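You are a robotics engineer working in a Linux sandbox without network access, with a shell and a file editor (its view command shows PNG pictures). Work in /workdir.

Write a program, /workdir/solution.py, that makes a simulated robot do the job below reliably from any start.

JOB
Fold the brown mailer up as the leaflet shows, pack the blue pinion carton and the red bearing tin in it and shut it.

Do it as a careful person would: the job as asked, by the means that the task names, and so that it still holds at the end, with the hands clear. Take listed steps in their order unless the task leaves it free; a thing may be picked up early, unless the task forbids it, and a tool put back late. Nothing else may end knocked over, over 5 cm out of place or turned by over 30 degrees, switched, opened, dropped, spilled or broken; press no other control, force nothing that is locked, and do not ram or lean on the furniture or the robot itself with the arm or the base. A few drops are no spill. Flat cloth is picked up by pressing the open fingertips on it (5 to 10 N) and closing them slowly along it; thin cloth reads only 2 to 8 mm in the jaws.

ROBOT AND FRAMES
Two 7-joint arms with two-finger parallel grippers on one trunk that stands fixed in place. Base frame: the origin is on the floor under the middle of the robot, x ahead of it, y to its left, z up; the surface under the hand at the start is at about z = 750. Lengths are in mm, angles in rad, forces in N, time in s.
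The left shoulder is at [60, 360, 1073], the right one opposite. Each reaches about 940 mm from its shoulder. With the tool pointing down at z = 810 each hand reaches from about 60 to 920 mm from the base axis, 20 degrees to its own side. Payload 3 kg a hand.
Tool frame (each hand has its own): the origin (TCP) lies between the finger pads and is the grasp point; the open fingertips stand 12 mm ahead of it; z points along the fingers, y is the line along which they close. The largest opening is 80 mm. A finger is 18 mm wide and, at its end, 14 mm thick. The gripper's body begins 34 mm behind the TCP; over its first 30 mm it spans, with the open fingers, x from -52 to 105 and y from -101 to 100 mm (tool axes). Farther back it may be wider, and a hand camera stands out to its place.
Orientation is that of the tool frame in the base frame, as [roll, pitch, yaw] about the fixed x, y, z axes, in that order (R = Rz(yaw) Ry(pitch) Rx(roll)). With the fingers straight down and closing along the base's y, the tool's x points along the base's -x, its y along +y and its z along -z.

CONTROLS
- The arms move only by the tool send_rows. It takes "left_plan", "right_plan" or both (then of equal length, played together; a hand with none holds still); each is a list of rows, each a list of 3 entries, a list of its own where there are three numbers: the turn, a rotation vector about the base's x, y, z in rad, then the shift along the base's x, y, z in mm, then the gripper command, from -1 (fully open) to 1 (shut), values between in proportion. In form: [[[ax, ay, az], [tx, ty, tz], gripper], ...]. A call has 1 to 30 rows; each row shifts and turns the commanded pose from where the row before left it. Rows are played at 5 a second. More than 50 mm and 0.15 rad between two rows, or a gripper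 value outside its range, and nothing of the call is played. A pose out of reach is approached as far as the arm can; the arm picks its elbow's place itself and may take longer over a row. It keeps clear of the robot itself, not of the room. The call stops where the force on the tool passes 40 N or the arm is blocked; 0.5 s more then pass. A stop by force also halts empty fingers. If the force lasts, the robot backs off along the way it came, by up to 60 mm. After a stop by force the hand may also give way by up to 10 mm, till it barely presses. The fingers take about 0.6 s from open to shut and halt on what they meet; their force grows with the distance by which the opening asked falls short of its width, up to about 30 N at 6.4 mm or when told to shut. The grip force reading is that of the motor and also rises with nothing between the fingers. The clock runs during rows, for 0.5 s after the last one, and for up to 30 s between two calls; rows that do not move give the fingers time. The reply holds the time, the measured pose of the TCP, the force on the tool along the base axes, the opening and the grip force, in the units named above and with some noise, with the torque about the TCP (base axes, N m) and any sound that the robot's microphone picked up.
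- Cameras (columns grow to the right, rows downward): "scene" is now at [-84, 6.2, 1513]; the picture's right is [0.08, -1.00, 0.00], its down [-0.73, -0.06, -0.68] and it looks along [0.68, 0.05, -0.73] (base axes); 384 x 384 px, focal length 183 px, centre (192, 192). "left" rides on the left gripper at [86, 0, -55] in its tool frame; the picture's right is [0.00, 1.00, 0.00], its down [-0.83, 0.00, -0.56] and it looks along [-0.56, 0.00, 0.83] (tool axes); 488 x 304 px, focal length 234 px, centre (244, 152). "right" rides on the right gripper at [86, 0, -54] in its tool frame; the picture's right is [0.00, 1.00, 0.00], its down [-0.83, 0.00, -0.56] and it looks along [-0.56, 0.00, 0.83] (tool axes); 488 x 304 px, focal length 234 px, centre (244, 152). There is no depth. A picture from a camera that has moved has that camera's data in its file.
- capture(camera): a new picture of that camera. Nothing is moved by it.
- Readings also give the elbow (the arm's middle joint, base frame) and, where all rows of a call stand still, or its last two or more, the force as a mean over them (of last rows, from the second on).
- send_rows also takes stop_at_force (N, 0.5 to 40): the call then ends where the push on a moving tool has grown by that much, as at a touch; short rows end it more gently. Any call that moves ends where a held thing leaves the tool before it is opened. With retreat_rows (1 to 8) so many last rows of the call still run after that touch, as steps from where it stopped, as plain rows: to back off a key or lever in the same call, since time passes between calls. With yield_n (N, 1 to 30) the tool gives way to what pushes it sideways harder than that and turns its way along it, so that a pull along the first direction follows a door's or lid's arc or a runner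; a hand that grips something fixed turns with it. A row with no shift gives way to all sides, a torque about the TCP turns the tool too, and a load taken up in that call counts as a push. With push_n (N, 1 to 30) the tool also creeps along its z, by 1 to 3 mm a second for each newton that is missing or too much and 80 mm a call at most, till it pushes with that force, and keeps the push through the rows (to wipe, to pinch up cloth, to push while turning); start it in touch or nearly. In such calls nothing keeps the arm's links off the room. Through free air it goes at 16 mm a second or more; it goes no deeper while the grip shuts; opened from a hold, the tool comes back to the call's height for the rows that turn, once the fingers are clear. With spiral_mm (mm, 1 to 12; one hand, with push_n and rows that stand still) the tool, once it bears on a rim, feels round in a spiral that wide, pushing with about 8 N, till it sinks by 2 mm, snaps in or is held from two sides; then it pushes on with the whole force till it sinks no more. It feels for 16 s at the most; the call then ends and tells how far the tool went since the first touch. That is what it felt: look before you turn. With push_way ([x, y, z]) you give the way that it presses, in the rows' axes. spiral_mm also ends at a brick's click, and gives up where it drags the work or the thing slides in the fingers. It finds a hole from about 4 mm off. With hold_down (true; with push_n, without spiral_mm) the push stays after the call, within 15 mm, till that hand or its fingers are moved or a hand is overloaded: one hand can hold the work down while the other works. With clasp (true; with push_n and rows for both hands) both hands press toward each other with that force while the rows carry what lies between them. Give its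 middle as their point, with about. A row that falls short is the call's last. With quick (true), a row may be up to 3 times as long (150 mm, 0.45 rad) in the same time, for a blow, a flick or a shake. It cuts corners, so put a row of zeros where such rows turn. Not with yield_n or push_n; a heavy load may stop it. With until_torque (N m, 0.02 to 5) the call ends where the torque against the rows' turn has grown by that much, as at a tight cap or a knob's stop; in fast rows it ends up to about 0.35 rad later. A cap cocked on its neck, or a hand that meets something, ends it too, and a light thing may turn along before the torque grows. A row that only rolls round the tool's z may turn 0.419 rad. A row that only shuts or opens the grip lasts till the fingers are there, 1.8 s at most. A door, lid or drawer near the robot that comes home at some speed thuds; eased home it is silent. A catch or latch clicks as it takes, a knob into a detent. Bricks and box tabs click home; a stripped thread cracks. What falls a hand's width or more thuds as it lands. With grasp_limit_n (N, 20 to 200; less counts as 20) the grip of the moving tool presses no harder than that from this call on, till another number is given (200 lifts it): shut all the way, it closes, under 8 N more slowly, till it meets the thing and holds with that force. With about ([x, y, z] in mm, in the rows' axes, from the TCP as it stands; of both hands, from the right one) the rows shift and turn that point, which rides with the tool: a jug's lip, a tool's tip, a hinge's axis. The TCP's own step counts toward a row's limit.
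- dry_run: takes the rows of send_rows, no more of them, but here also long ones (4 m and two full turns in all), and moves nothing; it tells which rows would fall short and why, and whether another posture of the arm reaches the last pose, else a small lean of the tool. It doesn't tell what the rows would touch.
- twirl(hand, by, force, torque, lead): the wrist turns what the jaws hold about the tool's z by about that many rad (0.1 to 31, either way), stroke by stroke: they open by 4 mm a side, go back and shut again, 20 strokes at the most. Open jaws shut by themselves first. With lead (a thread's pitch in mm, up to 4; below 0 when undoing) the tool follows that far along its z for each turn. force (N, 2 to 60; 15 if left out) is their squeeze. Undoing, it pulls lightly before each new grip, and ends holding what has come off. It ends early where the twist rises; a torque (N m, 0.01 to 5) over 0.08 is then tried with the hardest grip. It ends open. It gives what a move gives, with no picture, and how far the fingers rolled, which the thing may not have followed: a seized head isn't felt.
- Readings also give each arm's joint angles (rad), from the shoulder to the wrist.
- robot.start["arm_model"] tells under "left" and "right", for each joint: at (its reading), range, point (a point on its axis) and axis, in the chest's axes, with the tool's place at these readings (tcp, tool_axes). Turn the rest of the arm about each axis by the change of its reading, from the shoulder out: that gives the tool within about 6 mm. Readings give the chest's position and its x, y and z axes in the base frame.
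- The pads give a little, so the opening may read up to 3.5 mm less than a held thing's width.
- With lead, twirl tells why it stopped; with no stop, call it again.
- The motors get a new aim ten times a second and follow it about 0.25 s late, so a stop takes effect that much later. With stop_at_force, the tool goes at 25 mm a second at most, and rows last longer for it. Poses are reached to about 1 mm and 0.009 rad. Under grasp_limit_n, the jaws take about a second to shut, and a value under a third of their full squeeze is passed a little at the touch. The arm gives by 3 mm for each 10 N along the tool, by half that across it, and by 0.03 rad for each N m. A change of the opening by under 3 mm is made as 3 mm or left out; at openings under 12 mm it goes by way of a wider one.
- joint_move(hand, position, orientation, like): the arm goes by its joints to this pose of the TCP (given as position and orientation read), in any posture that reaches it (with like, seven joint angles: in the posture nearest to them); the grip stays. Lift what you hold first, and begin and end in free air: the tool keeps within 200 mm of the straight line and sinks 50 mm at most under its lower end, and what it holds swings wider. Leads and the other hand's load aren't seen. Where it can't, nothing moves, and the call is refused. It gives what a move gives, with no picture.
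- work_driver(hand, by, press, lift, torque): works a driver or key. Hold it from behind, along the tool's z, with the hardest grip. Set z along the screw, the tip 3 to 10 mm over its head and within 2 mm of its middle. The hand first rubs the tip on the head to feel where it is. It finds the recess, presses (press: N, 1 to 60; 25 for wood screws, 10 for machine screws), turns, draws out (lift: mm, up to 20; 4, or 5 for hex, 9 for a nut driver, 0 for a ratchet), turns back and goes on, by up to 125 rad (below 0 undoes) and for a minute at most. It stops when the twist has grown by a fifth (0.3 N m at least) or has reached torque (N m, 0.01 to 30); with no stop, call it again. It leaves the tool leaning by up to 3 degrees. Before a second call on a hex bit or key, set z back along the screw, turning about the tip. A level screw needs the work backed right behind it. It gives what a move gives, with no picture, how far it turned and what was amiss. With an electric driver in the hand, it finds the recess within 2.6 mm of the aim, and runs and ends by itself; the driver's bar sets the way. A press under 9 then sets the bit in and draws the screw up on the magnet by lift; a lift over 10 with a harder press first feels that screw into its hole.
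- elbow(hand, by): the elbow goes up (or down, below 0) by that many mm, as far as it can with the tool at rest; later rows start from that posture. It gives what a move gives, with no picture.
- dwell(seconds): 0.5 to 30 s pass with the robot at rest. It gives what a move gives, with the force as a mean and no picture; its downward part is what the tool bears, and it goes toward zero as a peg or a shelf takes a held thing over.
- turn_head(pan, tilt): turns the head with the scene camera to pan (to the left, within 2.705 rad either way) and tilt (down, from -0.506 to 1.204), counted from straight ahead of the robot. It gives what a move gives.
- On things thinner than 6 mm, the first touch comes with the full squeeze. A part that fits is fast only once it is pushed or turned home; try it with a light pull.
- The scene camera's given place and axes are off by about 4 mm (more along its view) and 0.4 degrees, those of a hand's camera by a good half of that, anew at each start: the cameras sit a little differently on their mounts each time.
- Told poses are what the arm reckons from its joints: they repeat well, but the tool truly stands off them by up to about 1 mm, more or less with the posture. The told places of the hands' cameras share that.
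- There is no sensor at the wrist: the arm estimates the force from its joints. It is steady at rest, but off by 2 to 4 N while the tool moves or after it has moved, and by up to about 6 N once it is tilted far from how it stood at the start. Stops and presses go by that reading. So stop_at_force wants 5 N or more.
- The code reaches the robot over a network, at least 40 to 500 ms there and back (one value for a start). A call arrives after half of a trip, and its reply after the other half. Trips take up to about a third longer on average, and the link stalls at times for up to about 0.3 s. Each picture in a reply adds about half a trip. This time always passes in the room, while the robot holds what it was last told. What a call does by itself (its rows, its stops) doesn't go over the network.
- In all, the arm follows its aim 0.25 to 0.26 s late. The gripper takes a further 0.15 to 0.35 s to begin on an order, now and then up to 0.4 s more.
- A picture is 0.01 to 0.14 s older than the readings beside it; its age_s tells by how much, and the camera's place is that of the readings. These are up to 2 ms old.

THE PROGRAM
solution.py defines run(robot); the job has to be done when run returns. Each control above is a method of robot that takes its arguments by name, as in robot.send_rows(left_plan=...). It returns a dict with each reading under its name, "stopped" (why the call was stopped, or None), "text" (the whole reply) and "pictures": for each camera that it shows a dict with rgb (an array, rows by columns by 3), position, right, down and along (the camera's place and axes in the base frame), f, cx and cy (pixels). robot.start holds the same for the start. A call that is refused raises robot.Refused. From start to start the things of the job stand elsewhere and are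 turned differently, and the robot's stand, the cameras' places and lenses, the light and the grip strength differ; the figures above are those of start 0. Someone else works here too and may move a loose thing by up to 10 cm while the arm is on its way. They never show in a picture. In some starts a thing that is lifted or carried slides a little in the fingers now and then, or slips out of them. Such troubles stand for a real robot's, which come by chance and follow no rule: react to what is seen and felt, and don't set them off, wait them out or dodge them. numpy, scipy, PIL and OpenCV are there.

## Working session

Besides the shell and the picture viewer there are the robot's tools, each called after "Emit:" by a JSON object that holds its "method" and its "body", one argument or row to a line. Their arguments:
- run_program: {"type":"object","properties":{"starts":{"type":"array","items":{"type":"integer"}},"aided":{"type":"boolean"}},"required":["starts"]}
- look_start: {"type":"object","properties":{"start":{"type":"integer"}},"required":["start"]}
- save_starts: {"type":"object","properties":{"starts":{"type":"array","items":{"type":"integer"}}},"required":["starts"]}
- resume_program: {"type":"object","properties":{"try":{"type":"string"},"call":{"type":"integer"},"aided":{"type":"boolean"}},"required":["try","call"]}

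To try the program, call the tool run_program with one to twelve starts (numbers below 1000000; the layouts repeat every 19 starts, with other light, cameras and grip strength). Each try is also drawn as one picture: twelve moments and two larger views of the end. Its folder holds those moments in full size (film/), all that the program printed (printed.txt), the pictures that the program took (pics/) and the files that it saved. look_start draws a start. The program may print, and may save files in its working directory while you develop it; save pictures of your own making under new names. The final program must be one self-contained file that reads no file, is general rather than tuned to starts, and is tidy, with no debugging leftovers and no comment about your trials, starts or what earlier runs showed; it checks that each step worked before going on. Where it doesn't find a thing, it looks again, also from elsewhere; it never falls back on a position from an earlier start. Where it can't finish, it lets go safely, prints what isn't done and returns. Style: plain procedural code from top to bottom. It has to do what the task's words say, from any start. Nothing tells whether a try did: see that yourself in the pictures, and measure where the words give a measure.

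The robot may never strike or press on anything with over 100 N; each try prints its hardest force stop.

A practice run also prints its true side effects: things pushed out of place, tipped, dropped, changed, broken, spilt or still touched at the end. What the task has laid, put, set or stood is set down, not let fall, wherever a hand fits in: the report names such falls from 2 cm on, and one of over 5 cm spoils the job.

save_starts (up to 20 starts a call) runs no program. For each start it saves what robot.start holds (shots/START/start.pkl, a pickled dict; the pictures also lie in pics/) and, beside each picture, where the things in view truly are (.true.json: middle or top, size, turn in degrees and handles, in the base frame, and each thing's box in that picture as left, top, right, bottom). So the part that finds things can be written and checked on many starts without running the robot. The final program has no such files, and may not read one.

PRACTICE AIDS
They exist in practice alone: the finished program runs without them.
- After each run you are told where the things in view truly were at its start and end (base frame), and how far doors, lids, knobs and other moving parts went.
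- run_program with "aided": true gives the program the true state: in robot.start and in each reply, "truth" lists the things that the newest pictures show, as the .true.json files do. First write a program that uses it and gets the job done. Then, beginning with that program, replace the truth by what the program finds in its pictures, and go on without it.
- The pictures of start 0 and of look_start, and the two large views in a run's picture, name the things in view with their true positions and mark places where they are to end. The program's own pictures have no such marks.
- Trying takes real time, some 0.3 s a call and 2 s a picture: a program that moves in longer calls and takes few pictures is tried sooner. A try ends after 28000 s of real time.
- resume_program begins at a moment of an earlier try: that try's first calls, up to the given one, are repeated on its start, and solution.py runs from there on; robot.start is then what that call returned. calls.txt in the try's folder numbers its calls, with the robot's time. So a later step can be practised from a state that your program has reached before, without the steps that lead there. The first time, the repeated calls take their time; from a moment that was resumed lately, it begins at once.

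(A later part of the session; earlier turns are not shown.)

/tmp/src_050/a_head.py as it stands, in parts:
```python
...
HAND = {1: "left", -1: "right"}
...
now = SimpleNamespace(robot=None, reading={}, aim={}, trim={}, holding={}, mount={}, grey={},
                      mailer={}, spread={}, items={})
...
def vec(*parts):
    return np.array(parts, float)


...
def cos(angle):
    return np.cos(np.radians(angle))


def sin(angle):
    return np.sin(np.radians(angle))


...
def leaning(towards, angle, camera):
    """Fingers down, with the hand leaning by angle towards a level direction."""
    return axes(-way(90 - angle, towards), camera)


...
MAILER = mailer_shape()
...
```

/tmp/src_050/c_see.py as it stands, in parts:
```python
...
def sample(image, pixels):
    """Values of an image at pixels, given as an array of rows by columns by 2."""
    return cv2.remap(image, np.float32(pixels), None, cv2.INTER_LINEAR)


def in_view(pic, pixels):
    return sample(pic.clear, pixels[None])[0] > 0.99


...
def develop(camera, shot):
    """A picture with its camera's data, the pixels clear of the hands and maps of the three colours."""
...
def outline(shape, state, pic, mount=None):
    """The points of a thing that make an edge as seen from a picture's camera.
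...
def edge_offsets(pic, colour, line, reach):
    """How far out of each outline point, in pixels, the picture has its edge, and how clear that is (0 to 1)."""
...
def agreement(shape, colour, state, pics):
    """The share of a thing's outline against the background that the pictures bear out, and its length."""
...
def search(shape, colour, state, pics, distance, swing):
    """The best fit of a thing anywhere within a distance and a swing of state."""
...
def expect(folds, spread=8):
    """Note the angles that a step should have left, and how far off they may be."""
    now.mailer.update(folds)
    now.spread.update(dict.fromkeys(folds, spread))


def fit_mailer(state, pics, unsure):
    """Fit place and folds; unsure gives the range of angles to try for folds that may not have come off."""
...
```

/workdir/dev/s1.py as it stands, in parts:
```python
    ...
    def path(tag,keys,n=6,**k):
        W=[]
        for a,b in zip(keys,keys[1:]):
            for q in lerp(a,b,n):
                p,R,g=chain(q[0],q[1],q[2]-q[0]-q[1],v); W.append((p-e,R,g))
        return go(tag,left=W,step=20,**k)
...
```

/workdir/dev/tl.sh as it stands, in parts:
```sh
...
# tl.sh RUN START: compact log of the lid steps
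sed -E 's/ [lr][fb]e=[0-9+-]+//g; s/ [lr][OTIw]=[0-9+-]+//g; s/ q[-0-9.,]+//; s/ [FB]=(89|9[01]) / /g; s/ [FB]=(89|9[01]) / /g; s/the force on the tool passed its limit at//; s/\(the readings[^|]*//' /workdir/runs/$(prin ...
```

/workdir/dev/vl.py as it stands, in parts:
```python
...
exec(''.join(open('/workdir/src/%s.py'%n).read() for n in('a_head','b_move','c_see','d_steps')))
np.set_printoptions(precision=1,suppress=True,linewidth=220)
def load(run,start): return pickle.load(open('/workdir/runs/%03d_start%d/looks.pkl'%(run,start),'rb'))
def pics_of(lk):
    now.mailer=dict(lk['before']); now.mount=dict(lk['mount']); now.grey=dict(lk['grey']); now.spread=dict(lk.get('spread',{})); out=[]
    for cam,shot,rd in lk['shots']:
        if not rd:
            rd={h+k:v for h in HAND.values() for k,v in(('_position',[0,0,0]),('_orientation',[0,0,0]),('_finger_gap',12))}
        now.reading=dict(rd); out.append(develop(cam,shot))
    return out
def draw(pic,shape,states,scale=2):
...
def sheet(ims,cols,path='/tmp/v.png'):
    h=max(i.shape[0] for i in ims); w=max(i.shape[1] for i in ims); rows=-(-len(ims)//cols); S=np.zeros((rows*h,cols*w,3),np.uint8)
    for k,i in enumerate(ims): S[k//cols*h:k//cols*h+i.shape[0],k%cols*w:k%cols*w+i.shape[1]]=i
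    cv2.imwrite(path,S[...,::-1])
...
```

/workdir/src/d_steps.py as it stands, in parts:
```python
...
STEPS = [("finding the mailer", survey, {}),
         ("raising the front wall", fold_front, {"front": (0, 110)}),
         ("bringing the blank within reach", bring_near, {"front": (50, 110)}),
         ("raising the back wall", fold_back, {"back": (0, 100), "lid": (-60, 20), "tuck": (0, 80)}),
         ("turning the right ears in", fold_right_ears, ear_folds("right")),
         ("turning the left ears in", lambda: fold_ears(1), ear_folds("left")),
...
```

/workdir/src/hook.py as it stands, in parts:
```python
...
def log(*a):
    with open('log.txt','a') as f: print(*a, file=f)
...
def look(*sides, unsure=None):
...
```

```bash
cd /workdir; sed -n '/== 3/,/INJECT/p' runs/052_start122/log.txt | sed -E 's/ q[-0-9.,]+//' | cut -c1-150 | tail -56; K=2 S=1.4 python3 dev/vl.py 52:122:155 52:122:183
```

```text
117 LOOK lift_lid l 0.1s d(0.8 1.3 -0.3)n13 F=75-1 moved 1.0
118 pry t=173 l p[233.  -9.  29.] F[-1.  0. -0.] g80 H18 | F=75 | [-0. -1.  1.] y0 t0
119 pry t=174 l p[234.  -9.  20.] F[-2. -1.  1.] g80 H18 | F=75 | [-0. -1.  1.] y0 t0
120 pry t=176 l p[233. -11.  15.] F[-5.  1.  7.] g80 H17 | F=75 | [-0. -1.  1.] y0 t0
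121 settle t=177 l p[233. -11.  15.] F[-1. -1.  1.] g80 H18 | F=75 | [-0. -1.  1.] y0 t0
122 settle t=178 l p[233. -10.  17.] F[ 1. -0.  0.] g80 H17 | F=75 | [-0. -1.  1.] y0 t0
123 settle t=179 l p[233.  -9.  16.] F[ 0. -1.  0.] g80 H18 | F=75 | [-0. -1.  1.] y0 t0
124 pry t=181 l p[227. -10.  16.] F[ 2. -0.  0.] g80 H18 | F=75 | [-0. -1.  1.] y0 t0
125 pry t=182 l p[227. -10.  15.] F[ 1. -0.  4.] g80 H17 | F=75 | [-0. -1.  1.] y0 t0
126 pry t=185 l p[201. -11.  56.] F[-2. -1. -0.] g80 H17 | F=75 t=10 | [-2.  0.  1.] y1 t0
127 pry t=187 l p[235. -11.  42.] F[-1. -1.  0.] g80 H17 | F=75 t=10 | [-2.  0.  1.] y0 t0
128 GLANCE tuck 9 10.3
129 pry t=189 l p[233. -11.  24.] F[ 0. -1. -1.] g80 H18 | F=75 t=10 | [-2.  0.  1.] y0 t0
130 pry t=190 l p[234. -11.  19.] F[-0. -1. -2.] g80 H17 | F=75 t=10 | [-2.  0.  1.] y0 t0
131 pry t=192 l p[233. -11.  15.] F[-4. -2.  4.] g80 H17 | F=75 t=10 | [-2.  0.  1.] y0 t0
132 settle t=193 l p[233. -10.  15.] F[-1. -0.  0.] g80 H17 | F=75 t=10 | [-2.  0.  1.] y0 t0
133 settle t=194 l p[233. -10.  16.] F[-1. -0.  1.] g80 H17 | F=75 t=10 | [-2.  0.  1.] y0 t0
134 settle t=195 l p[234. -10.  16.] F[-2. -0.  0.] g80 H17 | F=75 t=10 | [-2.  0.  1.] y0 t0
135 pry t=196 l p[225. -10.  16.] F[-1.  1.  1.] g80 H17 | F=75 t=10 | [-2.  0.  1.] y0 t0
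136 pry t=197 l p[224.  -9.  16.] F[ 1.  1. -1.] g80 H17 | F=75 t=11 | [-2.  0.  1.] y0 t0
137 pry t=198 l p[223.  -9.  17.] F[8. 0. 0.] g80 H17 | F=75 t=12 | [-2.  0.  1.] y1 t0
138 pry t=199 l p[224.  -9.  15.] F[8. 1. 2.] g80 H17 | F=75 t=10 | [-2.  0.  1.] y1 t0
139 pry t=202 l p[200.  -9.  52.] F[ 4. -1.  2.] g80 H17 | F=75 t=58 | [-2.  0.  1.] y1 t0
140 pry t=204 l p[234. -10.  42.] F[-2.  0. -2.] g80 H17 | F=75 t=26 | [-2.  0.  1.] y1 t0
141 GLANCE tuck 25 26.2
142 pry t=205 l p[233. -10.  24.] F[-1. -2.  0.] g80 H17 | F=75 t=26 | [-2.  0.  1.] y1 t0
143 lift_lid t=208 l p[166.  20.  60.] F[ 1. -0.  2.] g80 H17 | F=75 t=97 | [-2.  0.  1.] y1 t0
144 lift_lid.W t=210 H17 | F=75 t=97 | [-2.  0.  1.] y1 t0
145 lift_lid t=212 l p[216.  40.  29.] F[-1. -1.  0.] g80 H18 | F=75 t=52 | [-2.  0.  1.] y1 t0
146 lift_lid t=217 l p[215.  41.  28.] F[-0. -1. -1.] g4 H1 STOP stopped in row 8 (left hand): the held thing left the tool; the commanded pose is now
147 lift_lid t=218 r p[-31. -34.  16.] F[-0. -1.  1.] g64 STOP stopped in row 3 (left hand): the held thing left the tool; the commanded pose is now t
148 lift_lid t=221 l p[217.  40.  28.] F[-1. -1.  1.] g3 H0 | F=74 L=2 t=80 | [2. 1. 1.] y0 t0
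149 lift_lid t=225 l p[ 89.  40. 185.] F[ 1.  0. -1.] g3 H2 | F=74 B=68 L=11 t=-6 | [-3.  1.  4.] y1 t2
150 lift_lid.W t=229 H2 | F=74 B=68 L=10 t=-6 | [-3.  1.  4.] y1 t2
151 lift_lid t=231 l p[172.  40. 142.] F[-1. -0. -1.] g3 H4 | F=74 B=37 L=4 t=27 | [-2.  1.  5.] y0 t4
152 lift_lid t=233 l p[172.  40. 142.] F[ 0. -0. -0.] g40 H0 | F=74 B=37 L=3 t=24 | [-2.  1.  1.] y0 t0
153 lift_lid t=235 l p[197. 166. 151.] F[-1. -1. -1.] g80 H0 | F=74 B=32 t=22 | [-2.  1.  1.] y0 t0
155 LOOK lift_lid ls 1.7s d(9.3 -1.8 -1.3)n11 F=74-1 B=32+6 t=22+1 moved 7.4
156 fold_back.J t=238 l p[179. 166. 166.] F[-0. -1. -1.] g80 H1 | F=74 B=32 t=22 | [-9.  2.  1.] y1 t0
157 fold_back t=241 l p[130. 103.  90.] F[-2. -1. -1.] g80 H0 | F=74 B=32 L=2 t=22 | [-9.  2.  1.] y1 t0
158 fold_back t=245 l p[130. 103.  91.] F[-2. -1.  2.] g3 H0 | F=74 B=37 L=17 t=21 lw=-2 | [-6.  2.  1.] y2 t0
159 SHIFT fold_back brown mailer [501.  -7. 751.] [429. -18. 751.] 0
159 fold_back t=248 l p[ 50. 104.  90.] F[4. 1. 4.] g3 H3 | F=88 B=43 L=4 t=21 lw=-5 | [-78. -10.   1.] y7 t0
160 fold_back.W t=253 H3 | F=88 B=43 L=4 t=21 lw=-5 | [-78. -10.   1.] y7 t0
161 SHIFT fold_back brown mailer [429. -18. 751.] [458.  -3. 757.] 6
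161 fold_back t=255 l p[104.  98.  93.] F[-9. -8. -8.] g3 H14 | F=74 B=33 t=21 | [-49.   5.   7.] y-1 t6
162 fold_back t=258 l p[101.  96.  90.] F[-0. -3.  0.] g60 H0 | F=74 B=33 t=21 | [-51.   4.   1.] y-2 t0
163 fold_back t=259 l p[149. 138. 127.] F[-1. -0. -0.] g60 H1 | F=74 B=32 t=21 | [-51.   4.   1.] y-2 t0
164 release t=260 r p[-36. -34.  28.] F[-0. -0. -0.] g64 | F=74 B=32 t=21 | [-51.   4.   2.] y-2 t0
165 release t=262 r p[-37. -34. 127.] F[-0.  0. -0.] g64 | F=74 B=32 t=21 | [-51.   4.   2.] y-2 t0
166 fold_back.J t=266 r p[ -33. -281.  270.] F[-1. -0. -0.] g64 | B=32 t=21 | [-51.   4.   2.] y-2 t0
167 fold_back t=267 r p[ -33. -282.  270.] F[-1. -0. -0.] g80 | B=32 t=21 | [-51.   4.   2.] y-2 t0
168 fold_back t=268 l p[149. 137. 190.] F[ 0. -2.  1.] g60 | B=32 t=21 | [-51.   4.   2.] y-2 t0
169 fold_back.J t=271 l p[ 21. 160. 200.] F[-1. -1.  0.] g60 | F=74 B=32 t=21 | [-51.   4.   2.] y-2 t0
170 fold_back t=272 l p[ 21. 160. 200.] F[-1.  0. -0.] g80 | F=74 B=32 t=21 | [-51.   4.   2.] y-2 t0
INJECT look 5
```

View /tmp/v.png

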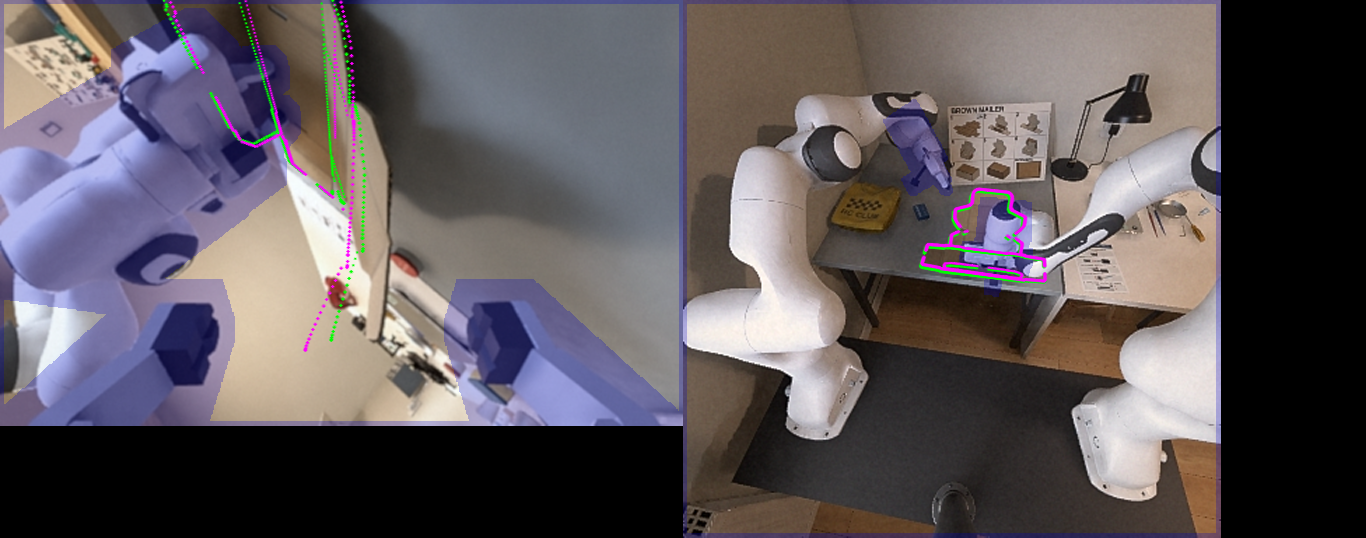

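```bash
cd /workdir; f() { sed -E 's/ q[-0-9.,]+//; s/ [lr][fb]e=[0-9+-]+//g; s/ L=-4.//; s/ t=2.( |$)/ /; s/; the commanded pose is now the measured one//; s/\(the readings[^|]*//' | cut -c1-190; }; awk '$1>=325 && $1<=366' runs/052_start124/log.txt | f; echo; awk '$1>=203 && $1<=208' runs/052_start123/log.txt | f;  echo; awk '$1>=360 && $1<=366' runs/052_start120/log.txt | f; echo; awk '$1>=407 && $1<=413' runs/052_start125/log.txt | f
```

```text
325 hold_ears.J t=596 r p[ 18. -83. 158.] F[1. 1. 1.] g80 | F=75 B=60 lT=6 lI=38 | [-0.  2.  1.] y-0 t0
326 hold_ears t=598 r p[ 18. -84. 158.] F[1. 1. 1.] g72 | F=75 B=60 lT=6 lI=38 | [-0.  2.  1.] y-0 t0
327 hold_ears t=599 r p[ 18. -83.  84.] F[1. 1. 1.] g72 | F=75 B=60 lT=6 lI=38 | [-0.  2.  1.] y-0 t0
328 hold_ears t=601 r p[ 18. -84.  76.] F[-1. -0.  3.] g72 | F=75 B=60 lT=6 lI=38 | [-0.  2.  2.] y-0 t0
329 hold_ears t=603 r p[  1. -84.  76.] F[ 0. -1.  4.] g72 | F=75 B=75 lT=6 lI=38 | [-0.  2.  1.] y-0 t0
330 hold_ears t=605 r p[  1. -84.  74.] F[-0. -2.  8.] g72 | F=75 B=75 lT=6 lI=38 | [-0.  2.  1.] y-0 t0
331 hold_ears t=606 r p[  1. -84.  73.] F[-0. -1.  8.] g65 | F=78 B=78 lT=6 lI=38 | [-0.  2.  1.] y-0 t0
332 hold_ears t=608 r p[  1. -84.  72.] F[-1. -1.  9.] g57 | F=82 B=82 lT=6 lI=38 | [-0.  2.  1.] y-0 t0
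333 hold_ears t=609 r p[  1. -84.  72.] F[-1. -1.  8.] g50 | F=86 B=85 lT=6 lI=38 | [-0.  2.  1.] y-0 t0
334 hold_ears t=610 r p[  0. -84.  71.] F[-1. -1.  8.] g44 | F=88 B=88 lT=6 lI=38 | [-0.  2.  1.] y-0 t0
335 hold_ears t=611 r p[  1. -84.  70.] F[-2. -2. 13.] g43 | F=89 B=88 lT=6 lI=38 | [-0.  2.  1.] y-0 t0
336 roll_side.J t=614 l p[  0. 187. 168.] F[ 0. -3. -0.] g80 H13 | F=89 B=88 lT=6 lI=38 | [-0.  2.  1.] y-0 t0
337 roll_side t=616 l p[  0. 187. 168.] F[ 0. -3. -0.] g55 H13 | F=89 B=88 lT=6 lI=38 | [-0.  2.  1.] y-0 t0
338 roll_side t=618 l p[  0. 187.  81.] F[ 0. -1.  1.] g55 H15 | F=89 B=88 lO=49 lT=6 lI=38 | [-0.  2.  1.] y-0 t0
339 roll_side t=622 l p[-0. 80. 80.] F[1. 1. 1.] g55 H14 | F=89 lO=90 lT=8 lI=55 | [-0.  2.  2.] y-0 t0
340 roll_side t=624 l p[ 0. 67. 70.] F[ 1.  1. -0.] g48 H14 | F=89 B=88 lO=90 lT=11 lI=86 | [-0.  2.  2.] y-0 t0
341 roll_side t=626 l p[ 0. 66. 66.] F[ 0.  0. -1.] g45 H14 | F=89 B=87 lO=90 lT=12 lI=96 | [-0.  2.  2.] y-0 t0
342 roll_side t=629 l p[ 0. 73. 47.] F[-0.  1. -0.] g22 H5 STOP stopped in row 10 (left hand): the held thing left the tool | F=89 B=87 lO=90 lT=15 lI=138 | [-0. -1.  2.] y-0 t0
343 roll_side t=630 r p[  1. -84.  70.] F[ 0. -3. 15.] g44 | F=89 B=87 lO=90 lT=15 lI=138 | [-0. -1.  1.] y-0 t0
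344 roll_side t=632 l p[ 1. 73. 45.] F[ 1. -1.  4.] g21 H15 | F=89 B=87 lO=90 lT=20 lI=137 | [-0. -1.  1.] y-0 t0
345 roll_side t=633 l p[ 1. 76. 41.] F[ 0. -6.  1.] g20 H15 | F=89 B=88 lO=90 lT=26 lI=135 | [-0.  1.  1.] y-0 t0
346 roll_side t=635 l p[ 1. 79. 36.] F[-0. -0. -0.] g15 H5 STOP stopped in row 6 (left hand): the held thing left the tool | F=89 B=88 lO=90 lT=48 lI=125 | [-0.  2.  2.] y-0 t0
347 roll_side t=636 r p[  1. -83.  70.] F[-2. -2. 15.] g44 | F=89 B=88 lO=90 lT=48 lI=124 | [-0.  2.  2.] y-0 t0
348 roll_side t=638 l p[ 0. 80. 35.] F[ 0.  1. -1.] g15 H5 STOP stopped in row 3 (left hand): the held thing left the tool | F=89 B=88 lO=90 lT=50 lI=124 | [-0.  3.  2.] y-0 t0
349 roll_side t=639 r p[  1. -83.  70.] F[-2. -4. 15.] g44 | F=89 B=88 lO=90 lT=50 lI=124 | [-0.  3.  2.] y-0 t0
350 roll_side t=640 l p[ 1. 81. 34.] F[ 1. -2. -1.] g15 H15 | F=89 B=88 lO=90 lT=50 lI=124 | [-0.  3.  1.] y-0 t0
351 roll_side t=642 l p[ 1. 81. 34.] F[ 1. -2. -1.] g13 H15 | F=90 B=88 lO=90 lT=53 lI=123 | [-0.  3.  1.] y-0 t0
352 roll_side t=644 l p[ 0. 82. 33.] F[ 2.  1. -1.] g11 H15 | F=90 B=88 lO=90 lT=57 lI=121 | [-0.  3.  2.] y-0 t0
353 roll_side t=646 l p[ 1. 82. 33.] F[-4.  6. 17.] g11 H15 | F=90 B=88 lO=90 lT=60 lI=119 | [-0.  3.  1.] y-0 t0
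354 roll_side t=648 l p[ 1. 82. 32.] F[-6.  6. 24.] g12 H14 | F=90 B=88 lO=90 lT=70 lI=109 | [-0.  3.  1.] y-0 t0
355 roll_side t=649 l p[ 1. 82. 32.] F[-8.  8. 28.] g12 H14 | F=90 B=88 lO=90 lT=70 lI=109 | [-0.  3.  1.] y-0 t0
356 roll_side t=650 l p[ 1. 82. 32.] F[-6.  9. 31.] g12 H14 | F=90 B=88 lO=90 lT=70 lI=109 | [-0.  3.  1.] y-0 t0
357 roll_side t=652 l p[ 1. 81. 32.] F[-7. 10. 37.] g12 H14 | F=90 B=88 lO=90 lT=70 lI=109 | [-0.  3.  1.] y-0 t0
358 roll_side t=653 l p[ 2. 82. 32.] F[-1.  4.  4.] g11 H6 STOP stopped in row 2 (left hand): the force on the tool passed its limit at 42 N | F=90 B=87 lO=90 lT=68 lI=112 | [1. 2. 1.] y-0 t
359 roll_side t=654 r p[  1. -83.  69.] F[ 2. -3. 17.] g43 | F=90 B=88 lO=90 lT=68 lI=112 | [1. 2. 1.] y-0 t0
360 roll_side t=655 l p[ 2. 82. 32.] F[2. 5. 6.] g11 H17 | F=90 B=88 lO=90 lT=69 lI=111 | [1. 2. 1.] y-0 t0
361 roll_side t=658 l p[ 1. 81. 32.] F[2. 0. 5.] g20 H17 | F=90 B=88 lO=90 lT=68 lI=105 | [1. 2. 1.] y-0 t0
362 roll_side t=661 l p[ 1. 80. 31.] F[-5.  6. 28.] g20 H16 | F=90 B=88 lO=90 lT=72 lI=100 | [1. 2. 1.] y-0 t0
363 roll_side t=663 l p[ 1. 80. 32.] F[2. 1. 3.] g20 H17 | F=90 B=88 lO=90 lT=71 lI=102 | [1. 2. 1.] y-0 t0
364 roll_side t=665 l p[ 0. 81. 32.] F[2. 1. 4.] g36 H17 | F=90 B=88 lO=90 lT=68 lI=96 | [1. 2. 1.] y-0 t0
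365 roll_side t=666 l p[ -0.  77. 111.] F[ 1. -1. -1.] g36 H16 | B=88 lO=52 lT=40 lI=73 | [1. 2. 1.] y-0 t0
366 let_go t=668 l p[ -0.  77. 111.] F[ 1. -1. -1.] g66 | B=88 lO=52 lT=40 lI=73 | [1. 2. 1.] y-0 t0

203 lift_lid t=275 l p[220.  37.  28.] F[-1.  0.  1.] g80 H19 | F=74 t=52 | [1. 0. 1.] y0 t0
204 lift_lid t=279 l p[218.  38.  27.] F[-2.  0.  1.] g3 H2 STOP stopped in row 9 (right hand): the force on the tool passed its limit at 40 N | F=74 t=81 | [2. 1. 1.] y0 t0
205 lift_lid t=281 r p[-29. -34.  16.] F[-1.  1. 18.] g64 | F=74 t=81 | [2. 1. 1.] y0 t0
206 lift_lid t=283 l p[219.  37.  28.] F[-4.  1.  0.] g3 H18 | F=74 t=81 | [3. 0. 1.] y0 t0
207 lift_lid t=287 l p[107.  37. 180.] F[ 1. -0. -1.] g3 H19 | F=74 B=68 L=8 | [3. 1. 2.] y0 t0
208 lift_lid t=288 l p[ 92.  37. 184.] F[ 1. -0. -1.] g3 H18 | F=74 B=74 L=8 t=-6 | [3. 1. 2.] y0 t0

360 roll_side t=699 l p[ 1. 69. 71.] F[-0.  3.  0.] g47 H12 | F=89 B=90 lO=90 lT=10 lI=81 | [1. 1. 1.] y0 t0
361 roll_side t=701 l p[ 0. 66. 66.] F[-0.  1.  1.] g45 H12 | F=89 B=90 lO=90 lT=12 lI=97 | [1. 1. 1.] y0 t0
362 roll_side t=703 l p[ 0. 69. 51.] F[ 1.  1. -0.] g31 H4 STOP stopped in row 8 (right hand): the force on the tool passed its limit at 40 N | F=89 B=89 lO=90 lT=14 lI=125 | [ 1. -1.  2.] y
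363 roll_side t=704 r p[  1. -83.  70.] F[ 1. -0. 14.] g42 | F=90 B=89 lO=90 lT=14 lI=124 | [ 1. -0.  2.] y-1 t0
364 roll_side t=706 l p[ 1. 73. 45.] F[-2.  0.  3.] g22 H14 | F=90 B=89 lO=90 lT=17 lI=138 | [ 1. -0.  1.] y-1 t0
365 roll_side t=708 l p[ 0. 76. 42.] F[-1. -2.  5.] g17 H14 | F=90 B=89 lO=90 lT=32 lI=132 | [ 1. -0.  1.] y-1 t0
366 roll_side t=711 l p[ 0. 79. 36.] F[-1. -1. -0.] g15 H4 STOP stopped in row 7 (left hand): the held thing left the tool | F=90 B=89 lO=90 lT=48 lI=124 | [1. 1. 2.] y0 t0

407 pry t=726 r p[ -28. -215.   13.] F[-1. -8.  0.] g12 H6 | F=90 B=88 lO=90 lT=93 lI=87 | [2. 4. 2.] y0 t0
408 pry t=727 r p[ -27. -214.   12.] F[-0. -6.  1.] g12 H4 STOP stopped in row 3 (right hand): the force on the tool passed its limit at 40 N | F=90 B=88 lO=90 lT=93 lI=87 | [2. 5. 2.] y0 t0
409 pry t=729 l p[-51.  56.  53.] F[-0.  4.  0.] g3 STOP stopped in row 3 (right hand): the force on the tool passed its limit at 40 N | F=90 B=88 lO=90 lT=93 lI=87 | [2. 3. 2.] y0 t0
410 pry t=732 r p[ -26. -188.   62.] F[ -1. -11.  12.] g12 H2 | F=90 B=88 lO=90 lT=93 lI=87 rT=2 rI=56 | [2. 7. 2.] y0 t0
411 pry t=734 r p[ -27. -227.   44.] F[ 0.  0. -1.] g12 H-0 | F=90 B=88 lO=90 lT=93 lI=87 rI=25 | [2. 3. 2.] y0 t0
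412 GLANCE right inner wall 28 24.8
413 pry t=736 r p[ -27. -227.   20.] F[ 1.  0. -0.] g12 H0 | F=90 B=88 lO=90 lT=93 lI=87 rI=25 | [1. 3. 2.] y0 t0
```

```bash
cd /workdir; cat > dev/lost.py <<'E'
import sys; sys.path.insert(0,'/workdir/dev')
import vl; from vl import *
import glob,time,re
rng=np.random.default_rng(int(sys.argv[1])); ok=tot=wrong=0; T=0
for d in sorted(glob.glob('runs/052_start*'))[int(sys.argv[1])%2::2]:
    L=[l for l in pickle.load(open(d+'/looks.pkl','rb')) if 'unsure' in l]
    marks=[int(m[1]) for m in re.finditer(r'== \d+ .* call (\d+)',open(d+'/log.txt').read())]
    for i,lk in enumerate(L):
        if lk['who']!='take_stock': continue
        pics=pics_of(lk); byname={p.camera:p for p in pics}
        vl.pictures=lambda *c:[byname[k] for k in c if k in byname]
        other=L[int(np.clip(i+rng.integers(-3,4),0,len(L)-1))]['est']
        a=rng.uniform(0,360); r=rng.uniform(10,80)
        now.mailer={**lk['est'],**{k:other[k] for k in lk['unsure']}}
        for k,dv in zip(('x','y','yaw'),(r*cos(a),r*sin(a),rng.uniform(-15,15))): now.mailer[k]+=dv
        dif={k:round(now.mailer[k]-lk['est'][k]) for k in lk['unsure'] if abs(now.mailer[k]-lk['est'][k])>12}
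        t=time.process_time()
        try: look(1,-1,unsure=lk['unsure']); bad={k:round(now.mailer[k]-lk['est'][k]) for k in now.mailer if abs(now.mailer[k]-lk['est'][k])>(3 if k in('x','y','yaw') else 10)}
        except Stuck: bad='LOST'
        T+=time.process_time()-t; tot+=1; ok+=not bad
        if bad: print(d[-3:],lk['n'],'r%.0f'%r,dif,'->',bad,flush=True)
print(ok,tot,T/tot)
E
export OMP_NUM_THREADS=1 OPENBLAS_NUM_THREADS=1; python3 dev/lost.py 0 > /tmp/l0.txt 2>&1 & python3 dev/lost.py 1 > /tmp/l1.txt 2>&1; wait; cut -c1-220 /tmp/l0.txt /tmp/l1.txt
```

```text
118 617 r72 {'lid': -100, 'tuck': -42} -> {'lid': -75, 'tuck': -57, 'left wing': -56, 'right wing': -73}
120 234 r27 {'front': 12, 'right front ear': -89, 'right back ear': -92} -> {'right front ear': -86, 'right back ear': -40}
120 331 r26 {'left outer wall': 40, 'left wall top': 82, 'left inner wall': 56, 'front': 15, 'back': 29} -> {'left wall top': 80, 'left inner wall': 74}
120 564 r41 {} -> {'right wing': 28}
124 210 r20 {'right front ear': 87, 'right back ear': 89} -> {'right back ear': 90}
124 377 r75 {'left outer wall': -13, 'left wall top': -72, 'left inner wall': -54} -> {'left outer wall': 22, 'left wall top': -58, 'left inner wall': -50}
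124 656 r40 {} -> {'tuck': 29, 'left wing': -73}
29 36 1.2906029106944445
119 308 r28 {'left inner wall': -87} -> {'left outer wall': 27, 'left wall top': -10, 'left inner wall': -85}
121 337 r71 {'left outer wall': -47, 'left inner wall': 48} -> {'left inner wall': 15}
121 436 r10 {'right outer wall': 45, 'right wall top': 82, 'right inner wall': 57} -> {'right outer wall': 18, 'right wall top': 80, 'right inner wall': 55}
123 262 r32 {'front': 12} -> {'right back ear': -68}
123 625 r28 {} -> {'lid': -17, 'tuck': 17, 'left wing': 19, 'right wing': -70}
123 720 r59 {} -> {'left wing': -68}
125 338 r63 {'left outer wall': 41, 'left wall top': 79, 'left inner wall': 58, 'back': 30} -> {'left outer wall': 18, 'left wall top': 17, 'left inner wall': -31}
125 628 r20 {} -> {'tuck': 24, 'left wing': -75}
125 723 r31 {} -> {'tuck': -88}
35 44 1.1553545333863635
```

```bash
cd /workdir; ls runs/052_start122/pics | tail -12; cat runs/052_start122/pics/$(ls runs/052_start122/pics | grep json | tail -1) | cut -c1-500; grep -E '^(17[0-9]|18[0-4]) ' runs/052_start122/log.txt | cut -c1-120
```

```text
227_right.json
227_right.png
237_left.json
237_left.png
238_right.json
238_right.png
239_scene.json
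239_scene.png
240_left.json
240_left.png
241_right.json
241_right.png
{"position": [470.4, -374.9, 1074.2], "right": [-1.0, -0.0011, -0.0017], "down": [-0.0019, 0.8271, 0.5621], "along": [0.0007, 0.5621, -0.8271], "f": 234.3, "cx": 244.0, "cy": 152.0, "age_s": 0.025}
170 fold_back t=272 l p[ 21. 160. 200.] F[-1.  0. -0.] g80 | F=74 B=32 t=21 | [-51.   4.   2.] y-2 t0
171 let_go t=274 l p[ 21. 160. 200.] F[-1.  0. -0.] g80 | F=74 B=32 t=21 | [-51.   4.   2.] y-2 t0
172 let_go t=276 r p[ -33. -282.  270.] F[0. 0. 0.] g80 | F=74 B=32 t=21 | [-51.   4.   2.] y-2 t0
173 let_go t=277 l p[ 20. 160. 239.] F[-1. -1. -1.] g80 | F=74 B=32 t=21 | [-51.   4.   2.] y-2 t0
174 let_go t=278 l p[ 20. 159. 239.] F[-1. -1. -1.] g80 | F=74 B=32 t=21 | [-51.   4.   2.] y-2 t0
175 let_go t=280 r p[ -33. -282.  310.] F[-1.  1. -0.] g80 | F=74 B=32 t=21 | [-51.   4.   2.] y-2 t0
176 let_go t=281 r p[ -33. -282.  310.] F[-1.  1.  0.] g80 | F=74 B=32 t=21 | [-51.   4.   2.] y-2 t0
177 take_stock.J t=283 l p[-41. 298. 270.] F[-1. -1. -0.] g80 q0.3,-0.3,-0.1,2.6,-0.1,0.9,-1.4 | | [-51.   4.   2.] y-2 
178 take_stock.J t=284 r p[ -33. -282.  270.] F[ 1. -1.  0.] g80 q-2.2,0.5,2.4,2.6,-0.4,1.0,-1.1 | | [-51.   4.   2.] y-
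183 LOOK take_stock lrslr 7.6s d(50.8 -4.9 1.9)n7 LOST
184 let_go t=294 l p[-41. 298. 270.] F[-1. -0. -1.] g80 | | [-51.   4.   2.] y-2 t0
```

```bash
cd /workdir; cat > dev/lost2.py <<'E'
import sys; sys.path.insert(0,'/workdir/dev')
import vl; from vl import *
import json
d='runs/052_start122/'
lk=[l for l in pickle.load(open(d+'looks.pkl','rb')) if 'unsure' in l][-1]
now.mailer=dict(lk['est']); now.mount=dict(lk['mount']); now.grey=dict(lk['grey']); now.spread=dict(lk['spread'])
expect({"back": 70, "lid": -41, "tuck": 21})
shots={}
for c,n in (('left',237),('right',238),('scene',239)):
    s=json.load(open(d+'pics/%d_%s.json'%(n,c))); s['rgb']=cv2.imread(d+'pics/%d_%s.png'%(n,c))[...,::-1].copy(); shots[c]=s
for side,h in HAND.items():
    now.reading.update({h+'_position':[470,290*side,1020],h+'_orientation':Rotation.from_matrix(leaning(side*V,0,side*V)).as_euler('xyz'),h+'_finger_gap':80})
P={c:develop(c,s) for c,s in shots.items()}
vl.pictures=lambda *c:[P[k] for k in c]
unsure=STEPS[3][2]
show=lambda s:print({k:round(float(s[k])) for k in('x','y','yaw','front','back','lid','tuck')},agreement(MAILER,'brown',s,list(P.values())))
s=search(MAILER,'brown',now.mailer,list(P.values()),130,45); show(s); s2=fit_mailer(s,list(P.values()),unsure); show(s2)
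try: look(1,-1,unsure=unsure); show(now.mailer)
except Stuck: print('LOST')
sheet([draw(p,MAILER,[s,s2],1.3) for p in list(P.values())[:2]],2)
E
python3 dev/lost2.py
```

```text
{'x': 473, 'y': -6, 'yaw': -3, 'front': 74, 'back': 70, 'lid': -41, 'tuck': 21} (np.float64(0.4838709677419355), 961)
{'x': 465, 'y': -6, 'yaw': 0, 'front': 70, 'back': 49, 'lid': -30, 'tuck': 21} (np.float64(0.5408997955010225), 978)
LOST
```

View /tmp/v.png

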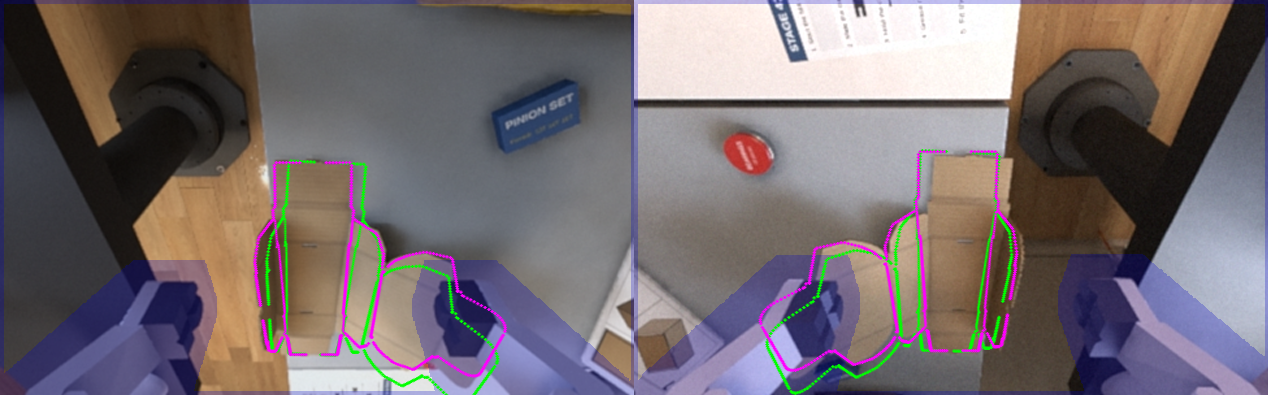

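```bash
cd /workdir; cat >> dev/lost2.py <<'E'
pics=list(P.values())
show({**now.mailer,'x':456,'y':-4,'yaw':-3,'back':32,'lid':0})
s=s2
for i in range(4):
    s=fit_mailer(s,pics,unsure); show(s)
def sure_parts(unsure):
    shape = {}
    for name, part in MAILER.items():
        if name not in unsure and part.parent in (None, *shape): shape[name] = part
    return shape
s=search(sure_parts(unsure),'brown',now.mailer,pics,130,45); show(s)
for i in range(4):
    s=fit_mailer(s,pics,unsure); show(s)
E
python3 dev/lost2.py
```

```text
{'x': 473, 'y': -6, 'yaw': -3, 'front': 74, 'back': 70, 'lid': -41, 'tuck': 21} (np.float64(0.4838709677419355), 961)
{'x': 465, 'y': -6, 'yaw': 0, 'front': 70, 'back': 49, 'lid': -30, 'tuck': 21} (np.float64(0.5408997955010225), 978)
LOST
{'x': 456, 'y': -4, 'yaw': -3, 'front': 74, 'back': 32, 'lid': 0, 'tuck': 21} (np.float64(0.5721544715447154), 984)
{'x': 461, 'y': -6, 'yaw': -2, 'front': 70, 'back': 41, 'lid': -15, 'tuck': 20} (np.float64(0.5651731160896131), 982)
{'x': 457, 'y': -4, 'yaw': -3, 'front': 74, 'back': 36, 'lid': -6, 'tuck': 20} (np.float64(0.581039755351682), 981)
{'x': 457, 'y': -4, 'yaw': -3, 'front': 75, 'back': 35, 'lid': -4, 'tuck': 20} (np.float64(0.5885947046843177), 982)
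{'x': 457, 'y': -4, 'yaw': -3, 'front': 75, 'back': 34, 'lid': -2, 'tuck': 20} (np.float64(0.5932721712538226), 981)
{'x': 457, 'y': -4, 'yaw': -3, 'front': 74, 'back': 70, 'lid': -41, 'tuck': 21} (np.float64(0.3719262295081967), 976)
{'x': 457, 'y': -4, 'yaw': -3, 'front': 75, 'back': 36, 'lid': -7, 'tuck': 20} (np.float64(0.5763747454175153), 982)
{'x': 457, 'y': -4, 'yaw': -3, 'front': 75, 'back': 35, 'lid': -4, 'tuck': 20} (np.float64(0.5875763747454175), 982)
{'x': 457, 'y': -4, 'yaw': -3, 'front': 75, 'back': 34, 'lid': -2, 'tuck': 20} (np.float64(0.5942915392456677), 981)
{'x': 457, 'y': -4, 'yaw': -3, 'front': 75, 'back': 34, 'lid': -2, 'tuck': 20} (np.float64(0.5942915392456677), 981)
```

```bash
cd /workdir; cat > /tmp/ag2.py <<'E'
def agreement2(shape, colour, state, pics):
    found = []
    for pic in pics:
        line = outline(shape, state, pic)
        offsets, clarity = edge_offsets(pic, colour, line, 3)
        met = (np.abs(offsets) < 2) & (clarity > 0.15)
        alike = sample(pic.colour[colour], line.pixels + vec(-4, 4, 10)[:, None, None] * line.across).min(axis=0) > 0.5
        found += list(met[line.free & in_view(pic, line.pixels) & (met | ~alike)])
    return sum(found) / max(len(found), 20), len(found)
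E
cat > /tmp/a2.py <<'E'
import sys; sys.path.insert(0,'/workdir/dev')
from vl import *
exec(open('/tmp/ag2.py').read())
import glob,collections
rng=np.random.default_rng(0); S=collections.defaultdict(list)
for d in sorted(glob.glob('runs/051_start*')+glob.glob('runs/052_start12[0-2]')):
    for lk in pickle.load(open(d+'/looks.pkl','rb')):
        if 'unsure' not in lk: continue
        pics=pics_of(lk)[:len(lk['sides'])]
        for r in (0,4,8,16,40):
            a=rng.uniform(0,360); s={**lk['est'],'x':lk['est']['x']+r*cos(a),'y':lk['est']['y']+r*sin(a)}
            S[r].append((agreement(MAILER,'brown',s,pics)[0],agreement2(MAILER,'brown',s,pics)[0]))
for r,v in S.items(): print(r,(100*np.percentile(v,[0,1,10,50,90,99,100],axis=0)).T.round().tolist())
E
python3 /tmp/a2.py; cat >> dev/lost2.py <<'E'
exec(open('/tmp/ag2.py').read())
for st in (s,s2): print([np.round(agreement2(MAILER,'brown',st,[p]),2) for p in pics],[np.round(agreement(MAILER,'brown',st,[p]),2) for p in pics])
sheet([(p.colour['brown'][...,None]*np.ones(3)*255).astype(np.uint8) for p in pics]+[draw(pics[2],MAILER,[s],1)],2)
E
sed -i 's/precision=1/precision=2/' dev/vl.py; python3 dev/lost2.py | tail -2
```

```text
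0 [[27.0, 81.0, 92.0, 98.0, 100.0, 100.0, 100.0], [27.0, 81.0, 94.0, 99.0, 100.0, 100.0, 100.0]]
4 [[0.0, 14.0, 31.0, 56.0, 80.0, 93.0, 99.0], [0.0, 14.0, 32.0, 58.0, 81.0, 95.0, 99.0]]
8 [[0.0, 1.0, 8.0, 22.0, 49.0, 67.0, 78.0], [0.0, 1.0, 8.0, 23.0, 49.0, 67.0, 79.0]]
16 [[0.0, 0.0, 1.0, 8.0, 30.0, 50.0, 61.0], [0.0, 0.0, 2.0, 10.0, 33.0, 59.0, 72.0]]
40 [[0.0, 0.0, 0.0, 3.0, 12.0, 29.0, 45.0], [0.0, 0.0, 1.0, 5.0, 18.0, 44.0, 63.0]]
[array([  0.92, 179.  ]), array([  0.95, 230.  ]), array([  0.76, 264.  ])] [array([  0.58, 283.  ]), array([  0.78, 282.  ]), array([  0.48, 416.  ])]
[array([  0.66, 177.  ]), array([  0.56, 203.  ]), array([  0.8, 376. ])] [array([  0.41, 281.  ]), array([  0.41, 280.  ]), array([  0.72, 417.  ])]
```

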